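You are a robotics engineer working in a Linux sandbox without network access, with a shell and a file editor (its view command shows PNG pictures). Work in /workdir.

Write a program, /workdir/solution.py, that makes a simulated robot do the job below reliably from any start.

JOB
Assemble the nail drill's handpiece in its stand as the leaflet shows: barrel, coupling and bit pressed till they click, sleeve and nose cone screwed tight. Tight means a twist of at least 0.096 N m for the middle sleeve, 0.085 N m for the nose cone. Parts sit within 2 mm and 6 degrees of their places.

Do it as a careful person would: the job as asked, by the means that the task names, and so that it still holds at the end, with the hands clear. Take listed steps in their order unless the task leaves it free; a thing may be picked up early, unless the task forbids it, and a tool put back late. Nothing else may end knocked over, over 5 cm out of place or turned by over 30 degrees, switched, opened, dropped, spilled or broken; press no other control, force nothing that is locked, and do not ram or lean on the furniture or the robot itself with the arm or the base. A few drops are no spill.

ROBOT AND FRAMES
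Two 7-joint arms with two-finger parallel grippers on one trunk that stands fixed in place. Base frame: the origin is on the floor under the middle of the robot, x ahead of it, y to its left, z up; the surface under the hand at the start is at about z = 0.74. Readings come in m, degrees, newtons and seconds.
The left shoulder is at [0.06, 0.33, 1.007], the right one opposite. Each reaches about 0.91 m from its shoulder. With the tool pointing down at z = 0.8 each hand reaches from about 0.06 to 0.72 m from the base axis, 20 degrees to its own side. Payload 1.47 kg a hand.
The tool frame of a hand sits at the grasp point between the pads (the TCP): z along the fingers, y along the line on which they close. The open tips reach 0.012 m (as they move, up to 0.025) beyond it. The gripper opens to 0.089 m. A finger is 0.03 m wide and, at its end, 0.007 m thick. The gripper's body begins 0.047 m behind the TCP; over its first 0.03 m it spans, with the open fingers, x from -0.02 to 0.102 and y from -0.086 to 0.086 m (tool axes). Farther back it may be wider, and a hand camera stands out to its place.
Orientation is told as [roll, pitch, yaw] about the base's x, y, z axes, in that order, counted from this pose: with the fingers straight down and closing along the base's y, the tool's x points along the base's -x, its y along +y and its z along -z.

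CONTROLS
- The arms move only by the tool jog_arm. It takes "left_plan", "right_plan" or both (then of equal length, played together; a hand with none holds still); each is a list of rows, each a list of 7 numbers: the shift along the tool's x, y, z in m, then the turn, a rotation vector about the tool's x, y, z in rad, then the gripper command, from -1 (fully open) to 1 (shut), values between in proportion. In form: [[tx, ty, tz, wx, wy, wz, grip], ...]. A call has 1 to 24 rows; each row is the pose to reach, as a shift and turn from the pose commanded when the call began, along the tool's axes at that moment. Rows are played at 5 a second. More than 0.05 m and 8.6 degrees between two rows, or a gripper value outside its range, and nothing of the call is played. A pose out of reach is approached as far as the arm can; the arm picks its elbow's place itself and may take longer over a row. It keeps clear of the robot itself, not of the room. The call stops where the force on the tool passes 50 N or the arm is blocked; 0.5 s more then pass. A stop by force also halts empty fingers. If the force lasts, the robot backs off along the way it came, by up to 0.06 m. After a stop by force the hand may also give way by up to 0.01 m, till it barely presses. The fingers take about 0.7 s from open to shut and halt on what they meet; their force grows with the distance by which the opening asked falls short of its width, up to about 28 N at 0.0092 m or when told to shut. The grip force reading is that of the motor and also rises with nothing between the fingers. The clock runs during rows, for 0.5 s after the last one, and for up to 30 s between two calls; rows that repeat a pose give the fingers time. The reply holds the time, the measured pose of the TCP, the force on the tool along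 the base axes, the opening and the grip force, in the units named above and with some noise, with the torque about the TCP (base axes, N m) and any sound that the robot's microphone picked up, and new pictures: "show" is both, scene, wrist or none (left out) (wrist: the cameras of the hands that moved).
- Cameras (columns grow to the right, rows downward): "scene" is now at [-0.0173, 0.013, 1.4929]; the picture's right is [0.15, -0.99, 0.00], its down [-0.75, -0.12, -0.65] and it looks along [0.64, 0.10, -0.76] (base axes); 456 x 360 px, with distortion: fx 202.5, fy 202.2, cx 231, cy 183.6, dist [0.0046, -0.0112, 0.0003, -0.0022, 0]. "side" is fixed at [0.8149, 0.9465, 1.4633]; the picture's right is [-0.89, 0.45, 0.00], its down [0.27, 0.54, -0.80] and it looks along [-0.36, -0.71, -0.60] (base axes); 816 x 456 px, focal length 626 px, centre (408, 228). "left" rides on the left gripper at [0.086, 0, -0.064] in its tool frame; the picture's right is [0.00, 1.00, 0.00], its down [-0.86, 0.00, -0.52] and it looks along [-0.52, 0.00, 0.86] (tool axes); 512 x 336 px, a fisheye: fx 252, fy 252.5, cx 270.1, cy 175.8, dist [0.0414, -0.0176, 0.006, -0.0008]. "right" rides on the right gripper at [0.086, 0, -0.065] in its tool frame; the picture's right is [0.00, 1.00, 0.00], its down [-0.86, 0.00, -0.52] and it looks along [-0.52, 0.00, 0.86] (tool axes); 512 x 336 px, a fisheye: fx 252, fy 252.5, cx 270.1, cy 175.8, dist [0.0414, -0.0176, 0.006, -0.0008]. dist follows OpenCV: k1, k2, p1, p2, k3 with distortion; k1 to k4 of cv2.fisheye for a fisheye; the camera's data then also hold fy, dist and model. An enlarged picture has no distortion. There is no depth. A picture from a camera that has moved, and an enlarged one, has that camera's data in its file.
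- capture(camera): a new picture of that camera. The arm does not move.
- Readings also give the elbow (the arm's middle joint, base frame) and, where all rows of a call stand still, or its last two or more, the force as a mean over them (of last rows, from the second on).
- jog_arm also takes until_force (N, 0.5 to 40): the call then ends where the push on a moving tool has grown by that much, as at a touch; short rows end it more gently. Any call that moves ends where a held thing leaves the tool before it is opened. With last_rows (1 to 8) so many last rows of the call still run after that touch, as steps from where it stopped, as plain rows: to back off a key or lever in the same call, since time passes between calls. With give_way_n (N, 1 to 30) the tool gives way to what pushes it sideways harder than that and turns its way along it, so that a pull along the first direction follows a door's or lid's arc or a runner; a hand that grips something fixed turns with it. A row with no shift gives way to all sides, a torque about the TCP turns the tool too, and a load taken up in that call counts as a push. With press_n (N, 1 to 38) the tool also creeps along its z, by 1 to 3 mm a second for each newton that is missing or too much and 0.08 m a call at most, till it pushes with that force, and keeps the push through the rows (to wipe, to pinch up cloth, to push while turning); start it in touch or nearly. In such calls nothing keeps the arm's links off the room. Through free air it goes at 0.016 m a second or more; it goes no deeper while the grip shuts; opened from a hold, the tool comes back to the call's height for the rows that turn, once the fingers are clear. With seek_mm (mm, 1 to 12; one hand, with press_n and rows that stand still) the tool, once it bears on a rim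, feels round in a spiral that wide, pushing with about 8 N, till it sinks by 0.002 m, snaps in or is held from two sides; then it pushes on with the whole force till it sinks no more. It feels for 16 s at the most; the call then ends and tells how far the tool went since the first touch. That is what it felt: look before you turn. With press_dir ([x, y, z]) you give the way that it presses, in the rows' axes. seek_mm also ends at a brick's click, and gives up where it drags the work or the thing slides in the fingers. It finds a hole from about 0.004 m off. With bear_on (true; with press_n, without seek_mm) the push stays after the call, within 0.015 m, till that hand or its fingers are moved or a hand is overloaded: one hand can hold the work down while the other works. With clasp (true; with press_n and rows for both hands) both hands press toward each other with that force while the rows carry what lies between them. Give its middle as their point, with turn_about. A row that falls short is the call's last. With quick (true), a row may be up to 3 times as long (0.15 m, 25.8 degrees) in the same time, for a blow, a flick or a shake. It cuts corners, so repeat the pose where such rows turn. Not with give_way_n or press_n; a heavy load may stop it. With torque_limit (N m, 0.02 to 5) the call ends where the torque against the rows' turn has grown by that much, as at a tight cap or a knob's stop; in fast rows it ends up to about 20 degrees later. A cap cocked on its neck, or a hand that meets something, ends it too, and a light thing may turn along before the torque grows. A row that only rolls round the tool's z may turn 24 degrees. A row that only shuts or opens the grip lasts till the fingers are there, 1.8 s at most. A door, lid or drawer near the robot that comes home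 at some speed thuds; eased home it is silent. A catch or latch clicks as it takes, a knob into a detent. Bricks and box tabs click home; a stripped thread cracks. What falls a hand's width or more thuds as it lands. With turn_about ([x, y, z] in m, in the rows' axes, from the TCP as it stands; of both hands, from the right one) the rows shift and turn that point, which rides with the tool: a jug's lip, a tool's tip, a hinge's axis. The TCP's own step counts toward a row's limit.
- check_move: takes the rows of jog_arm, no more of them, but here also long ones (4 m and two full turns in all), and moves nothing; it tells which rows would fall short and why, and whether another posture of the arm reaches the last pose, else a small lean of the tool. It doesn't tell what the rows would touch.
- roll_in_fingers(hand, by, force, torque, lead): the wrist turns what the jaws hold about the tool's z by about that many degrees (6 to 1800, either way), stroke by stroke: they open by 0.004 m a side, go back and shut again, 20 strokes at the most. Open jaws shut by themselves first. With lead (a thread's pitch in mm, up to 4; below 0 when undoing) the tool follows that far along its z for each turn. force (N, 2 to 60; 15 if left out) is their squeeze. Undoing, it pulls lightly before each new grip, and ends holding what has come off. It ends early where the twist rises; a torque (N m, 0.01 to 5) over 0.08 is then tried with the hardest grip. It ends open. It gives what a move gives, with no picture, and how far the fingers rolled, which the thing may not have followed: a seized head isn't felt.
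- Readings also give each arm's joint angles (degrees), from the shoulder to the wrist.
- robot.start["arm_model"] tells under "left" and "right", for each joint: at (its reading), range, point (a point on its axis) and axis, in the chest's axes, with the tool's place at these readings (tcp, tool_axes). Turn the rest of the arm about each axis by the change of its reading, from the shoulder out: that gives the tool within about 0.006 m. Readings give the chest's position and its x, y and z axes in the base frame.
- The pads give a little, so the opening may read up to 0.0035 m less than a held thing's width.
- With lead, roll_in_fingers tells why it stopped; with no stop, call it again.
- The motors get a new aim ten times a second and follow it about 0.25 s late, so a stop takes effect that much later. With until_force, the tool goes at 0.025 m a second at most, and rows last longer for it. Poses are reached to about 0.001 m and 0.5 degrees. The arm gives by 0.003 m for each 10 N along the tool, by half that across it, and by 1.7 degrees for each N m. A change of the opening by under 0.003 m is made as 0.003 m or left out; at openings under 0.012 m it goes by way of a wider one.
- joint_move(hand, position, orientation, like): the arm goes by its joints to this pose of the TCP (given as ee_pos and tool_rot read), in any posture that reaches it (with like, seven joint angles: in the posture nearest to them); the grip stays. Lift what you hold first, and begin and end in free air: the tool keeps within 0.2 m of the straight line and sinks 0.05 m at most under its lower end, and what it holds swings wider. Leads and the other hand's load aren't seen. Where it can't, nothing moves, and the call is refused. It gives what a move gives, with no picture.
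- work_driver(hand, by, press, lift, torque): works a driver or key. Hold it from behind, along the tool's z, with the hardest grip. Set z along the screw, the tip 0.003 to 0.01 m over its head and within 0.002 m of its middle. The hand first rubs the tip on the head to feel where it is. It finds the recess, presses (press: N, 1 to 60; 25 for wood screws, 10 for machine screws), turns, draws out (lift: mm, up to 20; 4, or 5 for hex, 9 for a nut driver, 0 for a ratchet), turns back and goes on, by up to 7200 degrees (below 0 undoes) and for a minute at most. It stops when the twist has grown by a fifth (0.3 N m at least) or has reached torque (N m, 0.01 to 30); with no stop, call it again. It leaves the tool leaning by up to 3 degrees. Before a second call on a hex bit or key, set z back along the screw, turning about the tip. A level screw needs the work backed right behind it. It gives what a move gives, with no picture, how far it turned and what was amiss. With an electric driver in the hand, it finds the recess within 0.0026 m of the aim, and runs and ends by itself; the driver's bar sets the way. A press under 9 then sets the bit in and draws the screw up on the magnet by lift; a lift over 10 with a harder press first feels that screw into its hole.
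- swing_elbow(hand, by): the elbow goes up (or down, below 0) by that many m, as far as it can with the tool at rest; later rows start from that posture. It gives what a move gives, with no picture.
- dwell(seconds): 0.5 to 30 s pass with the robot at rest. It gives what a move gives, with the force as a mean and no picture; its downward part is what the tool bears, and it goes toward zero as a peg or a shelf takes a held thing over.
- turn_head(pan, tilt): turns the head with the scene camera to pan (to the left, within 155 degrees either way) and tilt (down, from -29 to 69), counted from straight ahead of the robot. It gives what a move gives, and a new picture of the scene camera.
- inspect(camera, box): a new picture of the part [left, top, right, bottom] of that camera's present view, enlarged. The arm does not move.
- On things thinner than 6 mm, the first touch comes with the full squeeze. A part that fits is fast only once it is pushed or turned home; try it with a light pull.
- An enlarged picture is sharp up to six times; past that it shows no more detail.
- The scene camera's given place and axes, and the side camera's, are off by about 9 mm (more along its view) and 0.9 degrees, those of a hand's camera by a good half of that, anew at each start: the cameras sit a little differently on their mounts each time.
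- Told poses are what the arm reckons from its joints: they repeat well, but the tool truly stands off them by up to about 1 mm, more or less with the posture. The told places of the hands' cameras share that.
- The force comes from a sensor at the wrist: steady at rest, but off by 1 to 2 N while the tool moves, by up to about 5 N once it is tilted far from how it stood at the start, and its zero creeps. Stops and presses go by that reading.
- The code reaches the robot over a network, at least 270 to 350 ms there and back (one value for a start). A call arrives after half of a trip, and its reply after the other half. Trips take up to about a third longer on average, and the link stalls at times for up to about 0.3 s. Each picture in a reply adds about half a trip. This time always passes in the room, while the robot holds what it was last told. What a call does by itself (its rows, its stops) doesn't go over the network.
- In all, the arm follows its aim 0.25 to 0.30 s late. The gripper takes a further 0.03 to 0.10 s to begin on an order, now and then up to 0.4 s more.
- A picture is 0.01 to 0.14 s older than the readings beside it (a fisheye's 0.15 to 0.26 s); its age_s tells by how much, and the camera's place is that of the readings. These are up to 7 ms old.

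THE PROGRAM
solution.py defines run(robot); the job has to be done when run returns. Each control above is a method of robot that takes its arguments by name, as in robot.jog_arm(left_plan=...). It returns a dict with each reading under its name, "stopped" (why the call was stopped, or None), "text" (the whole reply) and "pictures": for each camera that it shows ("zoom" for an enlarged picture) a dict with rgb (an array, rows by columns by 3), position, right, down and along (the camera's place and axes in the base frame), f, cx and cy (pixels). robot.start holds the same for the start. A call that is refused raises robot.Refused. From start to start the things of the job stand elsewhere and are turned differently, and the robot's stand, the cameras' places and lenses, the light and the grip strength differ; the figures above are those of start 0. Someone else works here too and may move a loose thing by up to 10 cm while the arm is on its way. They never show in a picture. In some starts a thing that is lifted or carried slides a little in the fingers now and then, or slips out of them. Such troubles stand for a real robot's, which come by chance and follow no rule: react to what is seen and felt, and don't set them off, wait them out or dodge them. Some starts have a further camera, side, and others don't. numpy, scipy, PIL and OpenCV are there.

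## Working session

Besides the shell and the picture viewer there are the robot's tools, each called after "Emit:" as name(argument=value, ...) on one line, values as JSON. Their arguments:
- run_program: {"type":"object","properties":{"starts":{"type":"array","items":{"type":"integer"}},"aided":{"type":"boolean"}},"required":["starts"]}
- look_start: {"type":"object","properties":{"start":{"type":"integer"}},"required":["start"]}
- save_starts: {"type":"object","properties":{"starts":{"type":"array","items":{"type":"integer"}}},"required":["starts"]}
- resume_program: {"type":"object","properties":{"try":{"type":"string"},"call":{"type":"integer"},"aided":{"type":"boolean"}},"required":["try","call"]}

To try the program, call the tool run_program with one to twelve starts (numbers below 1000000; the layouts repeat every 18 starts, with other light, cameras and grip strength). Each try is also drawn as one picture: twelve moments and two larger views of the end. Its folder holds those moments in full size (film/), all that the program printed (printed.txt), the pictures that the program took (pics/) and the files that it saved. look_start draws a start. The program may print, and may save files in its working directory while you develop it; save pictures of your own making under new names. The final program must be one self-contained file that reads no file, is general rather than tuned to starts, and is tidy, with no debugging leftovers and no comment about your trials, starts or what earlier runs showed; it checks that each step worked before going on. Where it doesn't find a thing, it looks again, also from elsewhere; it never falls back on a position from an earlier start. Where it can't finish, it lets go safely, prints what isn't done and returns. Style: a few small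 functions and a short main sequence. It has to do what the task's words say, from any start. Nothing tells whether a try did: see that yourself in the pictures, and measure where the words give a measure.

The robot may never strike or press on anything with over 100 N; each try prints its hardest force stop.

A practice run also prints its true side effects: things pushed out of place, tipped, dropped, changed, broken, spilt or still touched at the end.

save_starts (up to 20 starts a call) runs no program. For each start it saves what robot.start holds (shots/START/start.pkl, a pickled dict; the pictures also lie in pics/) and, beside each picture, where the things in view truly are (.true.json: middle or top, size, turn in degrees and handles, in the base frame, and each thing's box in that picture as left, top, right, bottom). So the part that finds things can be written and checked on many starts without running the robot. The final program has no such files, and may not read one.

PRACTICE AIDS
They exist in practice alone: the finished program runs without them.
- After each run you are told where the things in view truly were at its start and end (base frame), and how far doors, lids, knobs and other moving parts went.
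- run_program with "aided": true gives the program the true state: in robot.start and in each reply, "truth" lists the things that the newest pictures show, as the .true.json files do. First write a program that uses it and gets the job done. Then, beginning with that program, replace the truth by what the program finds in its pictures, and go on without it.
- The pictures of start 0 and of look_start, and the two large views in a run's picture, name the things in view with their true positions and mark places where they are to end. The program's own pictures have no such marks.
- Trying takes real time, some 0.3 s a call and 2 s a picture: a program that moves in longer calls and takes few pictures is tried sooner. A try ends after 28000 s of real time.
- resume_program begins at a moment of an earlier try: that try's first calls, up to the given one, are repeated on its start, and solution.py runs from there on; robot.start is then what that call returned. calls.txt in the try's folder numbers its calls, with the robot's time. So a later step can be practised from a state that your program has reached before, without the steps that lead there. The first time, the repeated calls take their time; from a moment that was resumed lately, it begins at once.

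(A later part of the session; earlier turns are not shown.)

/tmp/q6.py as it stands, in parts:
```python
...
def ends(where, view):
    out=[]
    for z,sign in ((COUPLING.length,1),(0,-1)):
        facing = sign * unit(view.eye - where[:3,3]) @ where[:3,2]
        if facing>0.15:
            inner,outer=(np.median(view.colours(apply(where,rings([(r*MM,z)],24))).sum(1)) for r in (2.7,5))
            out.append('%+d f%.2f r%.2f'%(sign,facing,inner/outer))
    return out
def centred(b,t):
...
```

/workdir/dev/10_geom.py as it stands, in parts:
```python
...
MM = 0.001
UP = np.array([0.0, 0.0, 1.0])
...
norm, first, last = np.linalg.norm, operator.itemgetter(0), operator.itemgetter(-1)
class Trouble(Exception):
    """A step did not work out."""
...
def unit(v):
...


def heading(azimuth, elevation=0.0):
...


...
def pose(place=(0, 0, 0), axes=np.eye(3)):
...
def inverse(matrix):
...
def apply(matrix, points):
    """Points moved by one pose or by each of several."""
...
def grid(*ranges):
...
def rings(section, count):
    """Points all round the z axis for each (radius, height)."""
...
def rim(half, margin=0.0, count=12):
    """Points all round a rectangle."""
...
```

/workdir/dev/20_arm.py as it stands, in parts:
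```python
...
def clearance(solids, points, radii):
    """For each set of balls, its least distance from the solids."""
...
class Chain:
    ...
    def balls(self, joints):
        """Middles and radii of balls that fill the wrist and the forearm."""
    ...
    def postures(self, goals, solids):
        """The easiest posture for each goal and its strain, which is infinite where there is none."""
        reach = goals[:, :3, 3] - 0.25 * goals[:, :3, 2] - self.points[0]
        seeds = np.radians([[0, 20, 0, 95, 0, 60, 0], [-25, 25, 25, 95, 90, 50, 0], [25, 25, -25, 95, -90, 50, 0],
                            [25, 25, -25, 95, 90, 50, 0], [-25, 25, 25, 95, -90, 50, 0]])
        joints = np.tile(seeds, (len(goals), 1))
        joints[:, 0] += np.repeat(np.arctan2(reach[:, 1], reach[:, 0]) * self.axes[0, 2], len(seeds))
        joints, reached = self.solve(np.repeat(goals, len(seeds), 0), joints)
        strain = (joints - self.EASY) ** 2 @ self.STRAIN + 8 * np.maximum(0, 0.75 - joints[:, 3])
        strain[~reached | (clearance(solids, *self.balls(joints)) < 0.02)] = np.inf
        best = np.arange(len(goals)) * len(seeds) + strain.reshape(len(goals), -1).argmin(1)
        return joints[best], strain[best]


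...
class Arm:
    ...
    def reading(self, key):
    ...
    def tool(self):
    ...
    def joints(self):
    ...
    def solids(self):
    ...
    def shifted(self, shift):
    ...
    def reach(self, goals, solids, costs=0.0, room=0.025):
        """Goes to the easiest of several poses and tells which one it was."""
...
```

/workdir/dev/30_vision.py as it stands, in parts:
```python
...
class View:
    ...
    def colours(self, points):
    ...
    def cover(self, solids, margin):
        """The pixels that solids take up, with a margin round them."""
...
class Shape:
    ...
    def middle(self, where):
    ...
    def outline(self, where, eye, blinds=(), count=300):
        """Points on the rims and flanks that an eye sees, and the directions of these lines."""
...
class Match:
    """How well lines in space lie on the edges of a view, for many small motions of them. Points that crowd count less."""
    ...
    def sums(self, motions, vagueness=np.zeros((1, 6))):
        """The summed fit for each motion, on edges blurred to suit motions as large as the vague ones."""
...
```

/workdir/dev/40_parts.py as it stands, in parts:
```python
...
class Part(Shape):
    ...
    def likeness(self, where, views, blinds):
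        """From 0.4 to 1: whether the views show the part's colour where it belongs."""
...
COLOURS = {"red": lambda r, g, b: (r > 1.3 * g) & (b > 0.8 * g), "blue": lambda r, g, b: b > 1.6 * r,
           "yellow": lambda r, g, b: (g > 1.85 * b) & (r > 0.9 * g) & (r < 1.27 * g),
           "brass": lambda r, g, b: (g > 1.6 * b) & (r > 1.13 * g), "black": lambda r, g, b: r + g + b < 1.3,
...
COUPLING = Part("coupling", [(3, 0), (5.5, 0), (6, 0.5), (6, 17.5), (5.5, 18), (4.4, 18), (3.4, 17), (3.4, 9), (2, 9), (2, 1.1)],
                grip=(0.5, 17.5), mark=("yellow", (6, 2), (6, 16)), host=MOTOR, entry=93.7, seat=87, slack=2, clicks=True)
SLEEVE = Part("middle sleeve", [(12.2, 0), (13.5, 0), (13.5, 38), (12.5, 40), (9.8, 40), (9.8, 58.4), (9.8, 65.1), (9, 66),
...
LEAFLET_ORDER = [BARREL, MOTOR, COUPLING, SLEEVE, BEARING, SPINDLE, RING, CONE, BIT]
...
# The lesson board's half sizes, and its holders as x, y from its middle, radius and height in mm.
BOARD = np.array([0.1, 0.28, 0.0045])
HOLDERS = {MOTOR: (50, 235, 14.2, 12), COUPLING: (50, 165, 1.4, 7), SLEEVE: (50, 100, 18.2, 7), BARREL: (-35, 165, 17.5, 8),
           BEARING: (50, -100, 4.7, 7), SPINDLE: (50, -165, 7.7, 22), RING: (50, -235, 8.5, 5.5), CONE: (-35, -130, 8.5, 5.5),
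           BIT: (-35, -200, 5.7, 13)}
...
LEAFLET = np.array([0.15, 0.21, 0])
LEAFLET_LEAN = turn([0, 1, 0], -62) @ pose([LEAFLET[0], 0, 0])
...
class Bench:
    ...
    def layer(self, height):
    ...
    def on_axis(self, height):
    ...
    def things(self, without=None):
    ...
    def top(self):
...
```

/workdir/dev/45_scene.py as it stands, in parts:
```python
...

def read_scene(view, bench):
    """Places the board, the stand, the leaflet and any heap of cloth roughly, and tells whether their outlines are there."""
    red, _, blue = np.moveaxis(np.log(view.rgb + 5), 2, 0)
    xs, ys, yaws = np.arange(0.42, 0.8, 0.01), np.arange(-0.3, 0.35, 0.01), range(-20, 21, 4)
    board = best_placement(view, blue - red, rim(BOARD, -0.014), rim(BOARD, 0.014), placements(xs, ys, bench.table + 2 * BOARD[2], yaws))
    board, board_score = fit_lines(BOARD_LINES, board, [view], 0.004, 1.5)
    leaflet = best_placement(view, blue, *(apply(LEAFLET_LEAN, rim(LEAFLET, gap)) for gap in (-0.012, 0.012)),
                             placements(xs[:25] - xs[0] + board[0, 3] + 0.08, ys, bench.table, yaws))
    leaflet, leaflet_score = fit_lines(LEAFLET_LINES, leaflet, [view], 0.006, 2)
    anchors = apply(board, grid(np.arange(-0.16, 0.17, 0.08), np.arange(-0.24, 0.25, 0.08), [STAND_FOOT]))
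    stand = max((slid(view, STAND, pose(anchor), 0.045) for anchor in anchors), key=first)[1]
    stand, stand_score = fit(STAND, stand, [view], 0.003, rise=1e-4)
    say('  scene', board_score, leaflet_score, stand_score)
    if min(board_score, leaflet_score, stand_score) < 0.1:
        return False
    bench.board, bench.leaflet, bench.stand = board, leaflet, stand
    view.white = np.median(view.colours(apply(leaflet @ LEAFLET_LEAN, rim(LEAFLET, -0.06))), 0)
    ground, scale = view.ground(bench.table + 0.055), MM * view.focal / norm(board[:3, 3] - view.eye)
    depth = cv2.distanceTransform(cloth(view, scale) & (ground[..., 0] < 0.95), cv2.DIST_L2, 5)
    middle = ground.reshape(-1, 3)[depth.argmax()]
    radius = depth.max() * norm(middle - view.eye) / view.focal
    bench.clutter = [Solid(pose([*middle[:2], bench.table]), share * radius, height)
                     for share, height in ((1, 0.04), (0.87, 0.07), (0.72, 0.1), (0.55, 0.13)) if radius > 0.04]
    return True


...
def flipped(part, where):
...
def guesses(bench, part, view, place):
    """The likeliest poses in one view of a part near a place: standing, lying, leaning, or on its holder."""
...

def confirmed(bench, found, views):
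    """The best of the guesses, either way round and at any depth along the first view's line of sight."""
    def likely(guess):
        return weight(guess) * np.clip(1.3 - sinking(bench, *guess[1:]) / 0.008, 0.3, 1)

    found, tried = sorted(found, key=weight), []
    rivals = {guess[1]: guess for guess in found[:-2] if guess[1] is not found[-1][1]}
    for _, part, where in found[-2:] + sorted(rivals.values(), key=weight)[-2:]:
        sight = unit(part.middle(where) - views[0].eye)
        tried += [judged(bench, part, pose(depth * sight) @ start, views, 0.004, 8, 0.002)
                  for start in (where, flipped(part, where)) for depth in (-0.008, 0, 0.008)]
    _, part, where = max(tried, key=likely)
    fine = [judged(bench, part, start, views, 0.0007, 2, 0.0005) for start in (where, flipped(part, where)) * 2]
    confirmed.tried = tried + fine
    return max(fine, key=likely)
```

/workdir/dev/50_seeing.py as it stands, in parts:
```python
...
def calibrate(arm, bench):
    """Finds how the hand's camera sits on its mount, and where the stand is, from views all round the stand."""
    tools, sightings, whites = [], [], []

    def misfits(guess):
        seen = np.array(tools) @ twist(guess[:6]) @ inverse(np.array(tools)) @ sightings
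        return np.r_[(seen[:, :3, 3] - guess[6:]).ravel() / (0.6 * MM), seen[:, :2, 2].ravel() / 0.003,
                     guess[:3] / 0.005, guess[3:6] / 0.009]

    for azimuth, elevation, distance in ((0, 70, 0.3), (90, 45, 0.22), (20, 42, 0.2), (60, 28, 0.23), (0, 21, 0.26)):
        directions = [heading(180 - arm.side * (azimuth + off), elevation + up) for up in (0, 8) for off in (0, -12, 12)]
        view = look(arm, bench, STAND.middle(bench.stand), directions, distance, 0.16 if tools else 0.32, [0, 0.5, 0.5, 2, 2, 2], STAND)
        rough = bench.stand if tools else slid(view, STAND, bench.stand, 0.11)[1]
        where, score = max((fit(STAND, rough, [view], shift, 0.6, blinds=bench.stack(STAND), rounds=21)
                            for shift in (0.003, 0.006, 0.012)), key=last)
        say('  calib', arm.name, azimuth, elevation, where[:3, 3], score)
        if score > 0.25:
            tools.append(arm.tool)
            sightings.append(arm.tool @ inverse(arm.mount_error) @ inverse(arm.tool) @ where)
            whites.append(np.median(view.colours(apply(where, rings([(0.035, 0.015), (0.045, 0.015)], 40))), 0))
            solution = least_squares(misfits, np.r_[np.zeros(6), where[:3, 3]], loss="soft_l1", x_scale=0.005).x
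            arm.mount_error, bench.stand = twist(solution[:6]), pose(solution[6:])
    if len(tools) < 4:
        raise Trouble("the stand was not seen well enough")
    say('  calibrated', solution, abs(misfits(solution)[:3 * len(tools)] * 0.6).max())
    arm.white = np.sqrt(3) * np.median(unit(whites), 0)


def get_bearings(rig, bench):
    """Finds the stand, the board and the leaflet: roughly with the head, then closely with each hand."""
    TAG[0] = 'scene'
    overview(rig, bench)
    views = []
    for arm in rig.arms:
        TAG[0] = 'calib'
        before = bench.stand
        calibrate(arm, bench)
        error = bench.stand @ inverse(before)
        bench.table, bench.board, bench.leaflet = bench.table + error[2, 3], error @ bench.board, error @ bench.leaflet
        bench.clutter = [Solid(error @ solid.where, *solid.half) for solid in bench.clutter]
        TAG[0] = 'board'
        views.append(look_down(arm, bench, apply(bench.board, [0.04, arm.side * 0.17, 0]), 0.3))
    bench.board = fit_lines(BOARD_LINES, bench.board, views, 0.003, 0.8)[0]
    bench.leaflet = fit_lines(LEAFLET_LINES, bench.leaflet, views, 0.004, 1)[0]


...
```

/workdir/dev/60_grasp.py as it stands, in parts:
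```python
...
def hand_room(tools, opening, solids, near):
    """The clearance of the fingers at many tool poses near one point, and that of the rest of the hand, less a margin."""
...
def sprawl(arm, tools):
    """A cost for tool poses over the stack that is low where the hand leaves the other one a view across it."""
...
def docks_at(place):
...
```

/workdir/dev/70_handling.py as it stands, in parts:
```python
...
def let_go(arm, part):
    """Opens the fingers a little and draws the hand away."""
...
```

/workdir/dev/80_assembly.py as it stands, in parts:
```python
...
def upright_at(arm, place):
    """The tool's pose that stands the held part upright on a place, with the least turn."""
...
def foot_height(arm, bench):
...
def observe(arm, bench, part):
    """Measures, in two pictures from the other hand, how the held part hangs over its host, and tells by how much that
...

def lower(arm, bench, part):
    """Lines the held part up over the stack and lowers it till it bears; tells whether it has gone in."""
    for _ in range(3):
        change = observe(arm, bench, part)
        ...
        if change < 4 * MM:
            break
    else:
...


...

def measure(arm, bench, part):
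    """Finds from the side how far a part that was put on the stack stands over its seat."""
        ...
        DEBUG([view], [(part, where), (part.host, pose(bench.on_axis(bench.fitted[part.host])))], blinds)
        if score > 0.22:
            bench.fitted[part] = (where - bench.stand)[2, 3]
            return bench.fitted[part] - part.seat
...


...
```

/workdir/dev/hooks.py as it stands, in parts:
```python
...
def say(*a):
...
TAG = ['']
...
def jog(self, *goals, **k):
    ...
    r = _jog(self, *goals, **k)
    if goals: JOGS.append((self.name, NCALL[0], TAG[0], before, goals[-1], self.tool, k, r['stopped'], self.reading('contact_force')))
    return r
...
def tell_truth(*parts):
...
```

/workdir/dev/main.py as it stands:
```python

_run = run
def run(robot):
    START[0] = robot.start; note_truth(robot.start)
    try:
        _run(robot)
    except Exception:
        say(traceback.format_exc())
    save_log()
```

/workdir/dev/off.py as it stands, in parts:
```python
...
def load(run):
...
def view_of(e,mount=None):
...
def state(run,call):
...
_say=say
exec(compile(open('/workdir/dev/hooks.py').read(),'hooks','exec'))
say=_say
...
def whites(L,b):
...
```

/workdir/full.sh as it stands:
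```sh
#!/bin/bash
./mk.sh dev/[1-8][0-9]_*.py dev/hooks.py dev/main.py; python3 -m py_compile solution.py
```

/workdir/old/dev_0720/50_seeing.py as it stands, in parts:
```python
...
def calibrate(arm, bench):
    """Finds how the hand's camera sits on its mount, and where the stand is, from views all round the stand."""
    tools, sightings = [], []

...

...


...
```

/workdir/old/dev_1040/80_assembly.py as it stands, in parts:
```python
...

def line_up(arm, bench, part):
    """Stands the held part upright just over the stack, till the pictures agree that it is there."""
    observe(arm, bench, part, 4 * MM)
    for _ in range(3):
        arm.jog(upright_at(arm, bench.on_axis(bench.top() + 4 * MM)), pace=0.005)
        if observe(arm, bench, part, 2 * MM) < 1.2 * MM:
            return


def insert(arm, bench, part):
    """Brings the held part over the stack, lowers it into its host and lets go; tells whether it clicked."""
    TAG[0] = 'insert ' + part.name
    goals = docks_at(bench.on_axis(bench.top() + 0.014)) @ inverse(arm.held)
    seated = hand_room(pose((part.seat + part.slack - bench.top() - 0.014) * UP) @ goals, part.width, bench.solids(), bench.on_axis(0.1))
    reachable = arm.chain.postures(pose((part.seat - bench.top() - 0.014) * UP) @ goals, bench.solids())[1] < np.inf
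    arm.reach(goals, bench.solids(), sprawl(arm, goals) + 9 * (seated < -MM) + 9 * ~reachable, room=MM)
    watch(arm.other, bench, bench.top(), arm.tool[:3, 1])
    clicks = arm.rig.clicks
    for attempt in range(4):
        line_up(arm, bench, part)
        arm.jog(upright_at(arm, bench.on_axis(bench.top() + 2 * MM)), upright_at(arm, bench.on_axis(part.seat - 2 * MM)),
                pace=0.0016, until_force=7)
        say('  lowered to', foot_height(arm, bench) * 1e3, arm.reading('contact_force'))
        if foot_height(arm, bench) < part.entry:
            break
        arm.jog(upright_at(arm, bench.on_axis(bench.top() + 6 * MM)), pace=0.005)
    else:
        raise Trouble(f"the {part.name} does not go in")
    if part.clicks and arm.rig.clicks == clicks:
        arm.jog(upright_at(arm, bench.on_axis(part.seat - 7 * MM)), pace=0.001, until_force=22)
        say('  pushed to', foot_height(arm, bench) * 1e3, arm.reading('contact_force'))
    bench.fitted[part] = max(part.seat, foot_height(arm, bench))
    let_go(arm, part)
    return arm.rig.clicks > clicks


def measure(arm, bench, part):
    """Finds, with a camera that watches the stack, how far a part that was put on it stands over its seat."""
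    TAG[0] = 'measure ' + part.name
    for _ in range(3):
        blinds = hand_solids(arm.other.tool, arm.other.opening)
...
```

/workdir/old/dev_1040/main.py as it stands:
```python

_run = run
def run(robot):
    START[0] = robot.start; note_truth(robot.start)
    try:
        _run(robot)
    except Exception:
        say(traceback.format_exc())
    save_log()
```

View /tmp/a.png

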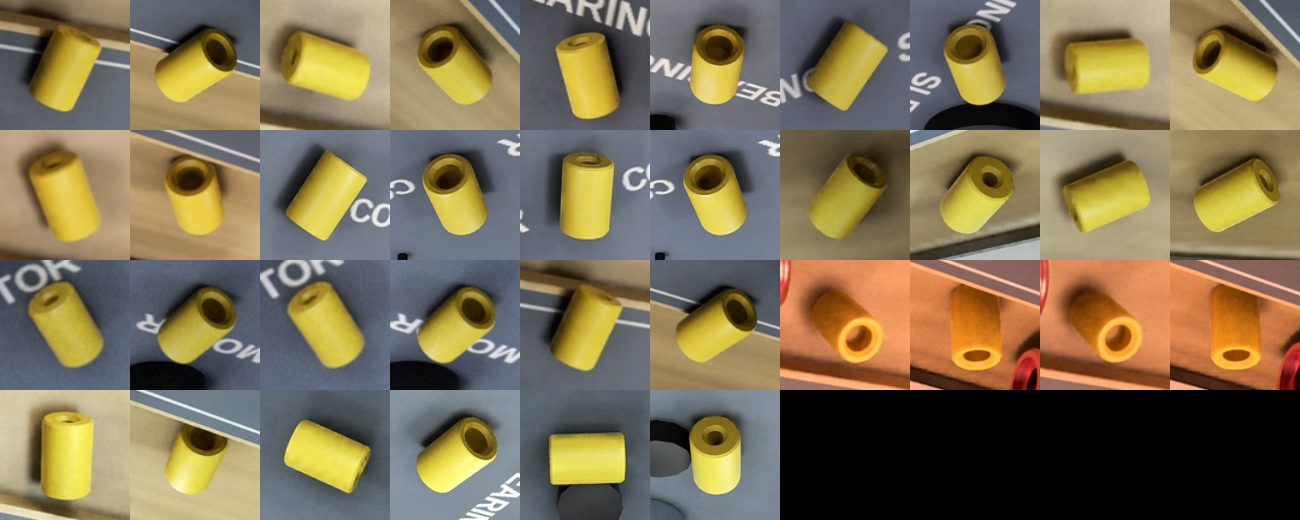

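```bash
cd /workdir && python3 - <<'E'
s=open('/tmp/q6.py').read()
s=s.replace("""inner,outer=(np.median(view.colours(apply(where,rings([(r*MM,z)],24))).sum(1)) for r in (2.7,5))
            out.append('%+d f%.2f r%.2f'%(sign,facing,inner/outer))""","""mid,inner,i2,outer=(np.mean(view.colours(apply(where,rings([(r*MM,z)],24)))[:,:2].sum(1)) for r in (1,2.6,3,5))
            out.append('%+d f%.2f %.2f %.2f c%.2f'%(sign,facing,(inner-mid)/(outer-mid),(i2-mid)/(outer-mid),mid/outer))""")
open('/tmp/q6.py','w').write(s)
E
python3 /tmp/q6.py
```

```text
15.0 70 0.49 ['-1 f0.20 0.89 1.39 c1.04'] ['+1 f0.69 0.74 0.93 c0.47']
15.7 89 0.52 ['-1 f0.37 0.10 0.34 c0.82'] ['+1 f0.77 0.49 0.69 c0.21']
15.8 74 0.48 ['-1 f0.31 0.56 0.68 c0.57'] ['+1 f0.86 0.18 0.76 c0.46']
15.9 87 0.61 [] ['+1 f0.83 0.13 0.49 c0.59']
15.10 79 0.54 ['-1 f0.25 1.39 1.28 c1.06'] ['+1 f0.64 0.40 0.46 c0.43']
15.11 101 0.44 ['-1 f0.37 -53.07 -42.40 c1.00'] ['+1 f0.85 0.44 0.67 c0.31']
15.12 89 0.66 [] ['+1 f0.83 0.27 0.58 c0.43']
15.12 107 0.66 ['-1 f0.32 1.08 1.19 c1.21'] ['+1 f0.83 0.24 0.58 c0.43']
16.1 55 0.56 ['+1 f0.56 0.46 0.59 c0.54'] ['-1 f0.76 0.76 0.95 c0.46']
16.1 240 0.64 ['-1 f0.16 -0.29 0.07 c0.88'] ['-1 f0.39 -13.49 -7.87 c0.99']
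16.3 94 0.52 ['-1 f0.51 0.34 0.65 c0.86'] ['+1 f0.74 0.46 0.68 c0.40']
16.3 533 0.52 ['-1 f0.44 -0.24 0.39 c0.92'] ['+1 f0.74 0.40 0.63 c0.41']
18.0 67 0.5 ['-1 f0.21 0.51 0.50 c0.96'] ['+1 f0.69 0.78 0.99 c0.49']
18.2 108 0.44 ['+1 f0.88 0.29 0.52 c0.40'] ['+1 f0.53 0.41 0.49 c0.51']
18.2 347 0.44 ['+1 f0.87 0.31 0.53 c0.40'] ['+1 f0.53 0.44 0.51 c0.49']
18.4 85 0.46 ['+1 f0.36 1.85 1.46 c1.07'] ['-1 f0.81 0.69 0.70 c0.27']
18.5 69 0.68 [] ['+1 f0.71 0.51 0.68 c0.52']
18.5 369 0.57 [] ['-1 f0.83 0.77 0.95 c0.42']
```

```bash
cd /workdir && python3 - <<'E'
s=open('/tmp/q6.py').read()
a=s.index("            mid,inner"); b=s.index("    return out")
s=s[:a]+"""            def ev(r,d):
                P=apply(where,rings([(r*MM,z-sign*d*MM)],40)); D=unit(np.roll(P,-1,0)-np.roll(P,1,0)); m=Match(view,P,D,where[:3,3]); return m.sums(np.zeros((1,6)))[0]/max(m.count,1)
            inner,outer=(np.median(view.colours(apply(where,rings([(r*MM,z)],24))).sum(1)) for r in (2.7,5))
            if facing>0.45: out.append('%+d f%.2f ratio %.2f wide %.2f %.2f narrow %.2f %.2f'%(sign,facing,inner/outer,ev(4.4,0),ev(3.4,1),ev(2.9,0),ev(1.9,1)))
"""+s[b:]
open('/tmp/q6.py','w').write(s)
E
python3 /tmp/q6.py
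```

```text
15.0 70 0.49 [] ['+1 f0.69 ratio 0.60 wide 0.30 0.43 narrow 0.03 0.00']
15.7 89 0.52 [] ['+1 f0.77 ratio 0.37 wide 0.42 0.65 narrow 0.12 0.02']
15.8 74 0.48 [] ['+1 f0.86 ratio 0.52 wide 0.41 0.55 narrow 0.30 -0.04']
15.9 87 0.61 [] ['+1 f0.83 ratio 0.56 wide 0.38 0.69 narrow 0.26 -0.01']
15.10 79 0.54 [] ['+1 f0.64 ratio 0.58 wide 0.47 0.42 narrow 0.00 -0.01']
15.11 101 0.44 [] ['+1 f0.85 ratio 0.46 wide 0.27 0.52 narrow 0.20 0.01']
15.12 89 0.66 [] ['+1 f0.83 ratio 0.49 wide 0.48 0.72 narrow 0.20 0.03']
15.12 107 0.66 [] ['+1 f0.83 ratio 0.48 wide 0.50 0.72 narrow 0.24 0.01']
16.1 55 0.56 ['+1 f0.56 ratio 0.67 wide 0.24 0.57 narrow 0.04 0.02'] ['-1 f0.76 ratio 0.90 wide 0.00 0.09 narrow 0.58 0.76']
16.1 240 0.64 [] []
16.3 94 0.52 ['-1 f0.51 ratio 0.87 wide 0.01 0.11 narrow 0.22 0.37'] ['+1 f0.74 ratio 0.46 wide 0.35 0.63 narrow 0.10 0.00']
16.3 533 0.52 [] ['+1 f0.74 ratio 0.46 wide 0.36 0.61 narrow 0.10 0.00']
18.0 67 0.5 [] ['+1 f0.69 ratio 0.59 wide 0.27 0.35 narrow 0.03 0.00']
18.2 108 0.44 ['+1 f0.88 ratio 0.52 wide 0.03 0.64 narrow 0.41 -0.04'] ['+1 f0.53 ratio 0.74 wide 0.31 0.57 narrow -0.04 0.07']
18.2 347 0.44 ['+1 f0.87 ratio 0.55 wide 0.02 0.58 narrow 0.36 -0.03'] ['+1 f0.53 ratio 0.75 wide 0.31 0.61 narrow -0.04 0.05']
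18.4 85 0.46 [] ['-1 f0.81 ratio 0.42 wide 0.11 0.27 narrow 0.00 0.04']
18.5 69 0.68 [] ['+1 f0.71 ratio 0.58 wide 0.40 0.70 narrow 0.08 0.00']
18.5 369 0.57 [] ['-1 f0.83 ratio 0.77 wide 0.00 0.13 narrow 0.58 0.67']
```

```bash
cd /workdir && python3 - <<'E'
import re
def sub(f, a, b):
    s = open(f).read(); assert s.count(a) == 1, (f, a, s.count(a)); open(f, 'w').write(s.replace(a, b))
# elbow
sub('dev/20_arm.py', """        strain = (joints - self.EASY) ** 2 @ self.STRAIN + 8 * np.maximum(0, 0.75 - joints[:, 3])
        strain[~reached | (clearance(solids, *self.balls(joints)) < 0.02)] = np.inf
""", """        middles, radii = self.balls(joints)
        droop = np.maximum(0, 1.05 - middles[:, -1, 2])
        strain = (joints - self.EASY) ** 2 @ self.STRAIN + 8 * np.maximum(0, 0.75 - joints[:, 3]) + 30 * droop
        strain[~reached | (clearance(solids, middles, radii) < 0.02) | (droop > 0.1)] = np.inf
""")
# colours
sub('dev/40_parts.py', """(g > 1.85 * b) & (r > 0.9 * g) & (r < 1.27 * g),""", """(g > 1.85 * b) & (r > 0.9 * g) & ((r < 1.27 * g) | (g > 3.2 * b)),""")
sub('dev/40_parts.py', """BOARD = np.array([0.1, 0.28, 0.0045])
""", """BOARD = np.array([0.1, 0.28, 0.0045])
BOARD_TINT = np.array([0.93, 1.0, 1.12])
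""")
sub('dev/40_parts.py', "entry=93.7", "entry=93")
sub('dev/45_scene.py', """def read_scene(view, bench):""", '''def white_in(view, bench):
    """The colour in which a camera sees white, judged from the board."""
    colours = view.colours(apply(bench.board, grid(*np.outer(BOARD[:2] - 0.01, np.linspace(-1, 1, 30)), [0])))
    return np.sqrt(3) * unit(np.median(unit(colours[colours.all(1)]), 0) / BOARD_TINT)


def read_scene(view, bench):''')
sub('dev/45_scene.py', """np.median(view.colours(apply(leaflet @ LEAFLET_LEAN, rim(LEAFLET, -0.06))), 0)""", "white_in(view, bench)")
sub('dev/45_scene.py', """    confirmed.tried = tried + fine
    return max(fine, key=likely)""", '''    confirmed.tried = tried + fine
    score, part, where = max(fine, key=likely)
    if part is COUPLING:
        where = max(where, flipped(part, where), key=lambda way: evidence(part, way, views))
    return score, part, where''')
sub('dev/45_scene.py', """def confirmed(bench, found, views):""", '''def evidence(part, where, views):
    """How much of a part's outline the views show in all, which tells the ends of a plain tube apart."""
    return sum(Match(view, *part.outline(where, view.eye), where[:3, 3]).sums(np.zeros((1, 6)))[0] for view in views)


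def confirmed(bench, found, views):''')
sub('dev/50_seeing.py', "    tools, sightings, whites = [], [], []", "    tools, sightings = [], []")
sub('dev/50_seeing.py', "            whites.append(np.median(view.colours(apply(where, rings([(0.035, 0.015), (0.045, 0.015)], 40))), 0))\n", "")
sub('dev/50_seeing.py', "    arm.white = np.sqrt(3) * np.median(unit(whites), 0)\n", "")
sub('dev/50_seeing.py', """arm.side * 0.17, 0]), 0.3))
""", """arm.side * 0.17, 0]), 0.3))
        arm.white = white_in(views[-1], bench)
        say('  white', arm.white)
""")
s = open('dev/80_assembly.py').read()
a, b = s.index('def lower('), s.index('def measure(')
s = s[:a] + '''def line_up(arm, bench, part):
    """Holds the part upright just over the stack: a little short of its axis, as the arm yields outward when it pushes.
    The joints move in steps, so it takes some tries to come close."""
    for _ in range(3):
        change = observe(arm, bench, part)
        arm.jog(upright_at(arm, bench.on_axis(bench.top() + 7 * MM)), pace=0.004)
        if change < 4 * MM:
            break
    else:
        raise Trouble(f"the {part.name} was not made out in the fingers")
    place = bench.on_axis(bench.top()) + 0.3 * MM * unit((arm.chain.points[0] - bench.on_axis(0)) * [1, 1, 0])
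    for height in (3.5, 2, 3, 1.5, 2.5, 1.5):
        arm.jog(upright_at(arm, place + height * MM * UP), pace=0.002)
        if norm((arm.tool @ arm.held)[:2, 3] - place[:2]) < 0.35 * MM and height < 3.5:
            break


def lower(arm, bench, part):
    """Lowers the held part till it bears, feels round if that is on a rim, and tells whether it has gone in."""
    def sink_to(height, force):
        arm.jog(arm.shifted((height - foot_height(arm, bench)) * UP), pace=0.0014, until_force=force)
        say('  lowered to', (arm.tool @ arm.held - bench.stand)[:3, 3] * 1e3, arm.reading('contact_force')); tell_truth(part)

    unloaded, clicks = arm.reading("contact_force")[2], arm.rig.clicks
    say('  poised', (arm.tool @ arm.held - bench.stand)[:3, 3] * 1e3, arm.reading('contact_force'))
    sink_to(part.seat - 2.5 * MM, 6)
    if foot_height(arm, bench) > part.entry:
        spiral = [arm.shifted(1.4 * MM * min(1, step / 4, (24 - step) / 8) * heading(45 * step)) for step in range(1, 25)]
        arm.jog(*spiral, press_n=max(1, 4 + unloaded), press_dir=(-UP @ arm.tool[:3, :3]).tolist())
        say('  wiggled to', (arm.tool @ arm.held - bench.stand)[:3, 3] * 1e3, arm.reading('contact_force')); tell_truth(part)
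    if part.clicks and arm.rig.clicks == clicks and foot_height(arm, bench) < part.entry + 1.5 * MM:
        sink_to(part.seat - 7 * MM, 12)
    for _ in range(3):
        push = arm.reading("contact_force")[2] - unloaded
        if push > 1.5:
            arm.jog(arm.shifted(0.45 * MM * push * UP))
    if abs(foot_height(arm, bench) - part.entry) < 3 * MM:
        observe(arm, bench, part)
        say('  checked', foot_height(arm, bench) * 1e3); tell_truth(part)
    return foot_height(arm, bench) < part.entry


def insert(arm, bench, part):
    """Brings the held part over the stack, puts it into its host and lets go; tells whether it clicked."""
    TAG[0] = 'insert ' + part.name
    drop, clicks = bench.top() + 0.014 - part.seat, arm.rig.clicks
    goals = docks_at(bench.on_axis(part.seat + drop)) @ inverse(arm.held)
    seated = pose(-drop * UP) @ goals
    cramped = hand_room(pose(part.slack * UP) @ seated, part.width, bench.solids(), bench.on_axis(0.1)) < -MM
    far = arm.chain.postures(seated, bench.solids())[1] == np.inf
    arm.reach(goals, bench.solids() + [bench.layer(drop)], sprawl(arm, goals) + 9 * cramped + 9 * far, room=MM)
    for _ in range(8):
        line_up(arm, bench, part)
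        if lower(arm, bench, part):
            break
        arm.jog(arm.shifted((bench.top() + 8 * MM - foot_height(arm, bench)) * UP), pace=0.005)
    else:
        raise Trouble(f"the {part.name} does not go in")
    bench.fitted[part] = max(part.seat, foot_height(arm, bench))
    let_go(arm, part)
    return arm.rig.clicks > clicks


''' + s[b:]
s = s.replace("        if score > 0.22:\n", "        if score * max(0.7, part.likeness(where, [view], blinds)) > 0.2:\n")
open('dev/80_assembly.py', 'w').write(s)
sub('dev/hooks.py', "self.reading('contact_force')))", "self.reading('contact_force'), self.joints))")
E
cat > /tmp/q7.py <<'E'
exec(open('/workdir/dev/off.py').read())
for r,n in (('18.4',85),('18.2',374),('18.2',108)):
    rig,bench,_=state(r,'*searched'); bench.loose.pop(COUPLING,None)
    L=load(r); i=[e['n'] for e in L].index(n)
    W={e['cam']:white_in(view_of(e),bench) for e in L if e['tag']=='board'}; print(W, white_in(view_of(L[0]),bench))
    V=[view_of(L[i-1]),view_of(L[i])]
    for v in V:
        v.white=W[L[i]['cam']]
        known = [solid for solid in bench.things()[1:] if solid not in bench.clutter and max(solid.half) > 5 * MM]
        v.ignored=v.cover(known,MM)
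    found=[g for p in LEAFLET_ORDER for g in guesses(bench,p,V[0],L[i]['note']['place'])]
    s,p,w=confirmed(bench,found,V); print(r,p.name,s,p.middle(w),w[:3,2],evidence(p,w,V),evidence(p,flipped(p,w),V))
E
python3 /tmp/q7.py
```

```text
{'left': array([0.9663, 1.0227, 1.0101]), 'right': array([0.9479, 1.0222, 1.0279])} [1.0142 1.0137 0.9715]
18.4 coupling 0.46117752653509114 [0.7064 0.1901 0.7462] [-0.9523 -0.3052 -0.0008] 58.10393 55.64833
{'left': array([1.3008, 0.8886, 0.72  ]), 'right': array([1.0324, 0.9985, 0.9681])} [1.0286 0.9885 0.9822]
18.2 coupling 0.45354511589647856 [0.7061 0.0218 0.7487] [-0.0056  0.0025  1.    ] 54.876846 45.780342
{'left': array([1.3008, 0.8886, 0.72  ]), 'right': array([1.0324, 0.9985, 0.9681])} [1.0286 0.9885 0.9822]
18.2 coupling 0.44185556570570755 [0.7056 0.0209 0.7489] [0.0104 0.0151 0.9998] 49.51012 42.71862
```

```bash
cd /workdir && python3 - <<'E'
def sub(f, a, b):
    s = open(f).read(); assert s.count(a) == 1, (f, a, s.count(a)); open(f, 'w').write(s.replace(a, b))
s=open('dev/45_scene.py').read()
a,b=s.index('def evidence('),s.index('def confirmed(')
s=s[:a]+'''def bore_edges(where, view):
    """How much of the rims of the coupling's two unlike bores a view shows where a pose has them."""
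    points, lines = COUPLING.outline(where, view.eye)
    inner = norm(apply(inverse(where), points)[:, :2], axis=1) < 5 * MM
    return Match(view, points[inner], lines[inner], where[:3, 3]).sums(np.zeros((1, 6)))[0]


'''+s[b:]
s=s.replace("key=lambda way: evidence(part, way, views))","key=lambda way: sum(bore_edges(way, view) for view in views))")
open('dev/45_scene.py','w').write(s)
s=open('/tmp/q7.py').read().replace("evidence(p,w,V),evidence(p,flipped(p,w),V)","[bore_edges(x,v) for x in (w,flipped(p,w)) for v in V]"); open('/tmp/q7.py','w').write(s)
E
python3 /tmp/q7.py | grep coupl; ./full.sh
```

```text
18.4 coupling 0.46117752653509114 [0.7064 0.1901 0.7462] [-0.9523 -0.3052 -0.0008] [np.float32(0.96284765), np.float32(3.2003722), np.float32(2.374902), np.float32(0.44769648)]
18.2 coupling 0.45354511589647856 [0.7061 0.0218 0.7487] [-0.0056  0.0025  1.    ] [np.float32(4.930242), np.float32(12.21849), np.float32(3.4956722), np.float32(0.42591798)]
18.2 coupling 0.44185556570570755 [0.7056 0.0209 0.7489] [0.0104 0.0151 0.9998] [np.float32(5.5404215), np.float32(9.366038), np.float32(3.201866), np.float32(-0.37160003)]
```

```bash
cd /workdir && python3 - <<'E'
s=open('dev/45_scene.py').read()
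s=s.replace("""    inner = norm(apply(inverse(where), points)[:, :2], axis=1) < 5 * MM
""","""    x, y, z = apply(inverse(where), points).T
    inner = (np.hypot(x, y) < 4 * MM) & (z > 0.5 * MM)
""").replace("How much of the rims of the coupling's two unlike bores","How much of the throats of the coupling's two unlike bores")
open('dev/45_scene.py','w').write(s)
E
python3 /tmp/q7.py | grep coupl | sed 's/np.float32//g'; ./full.sh
```

```text
18.4 coupling 0.46117752653509114 [0.7064 0.1901 0.7462] [-0.9523 -0.3052 -0.0008] [(0.6606329), (3.3460453), (-0.039659258), (0.46940282)]
18.2 coupling 0.45354511589647856 [0.7061 0.0218 0.7487] [-0.0056  0.0025  1.    ] [(6.4994125), (8.682481), (-0.19232538), (0.0)]
18.2 coupling 0.44185556570570755 [0.7056 0.0209 0.7489] [0.0104 0.0151 0.9998] [(6.9139695), (6.050239), (-0.24089772), (0.0)]
```

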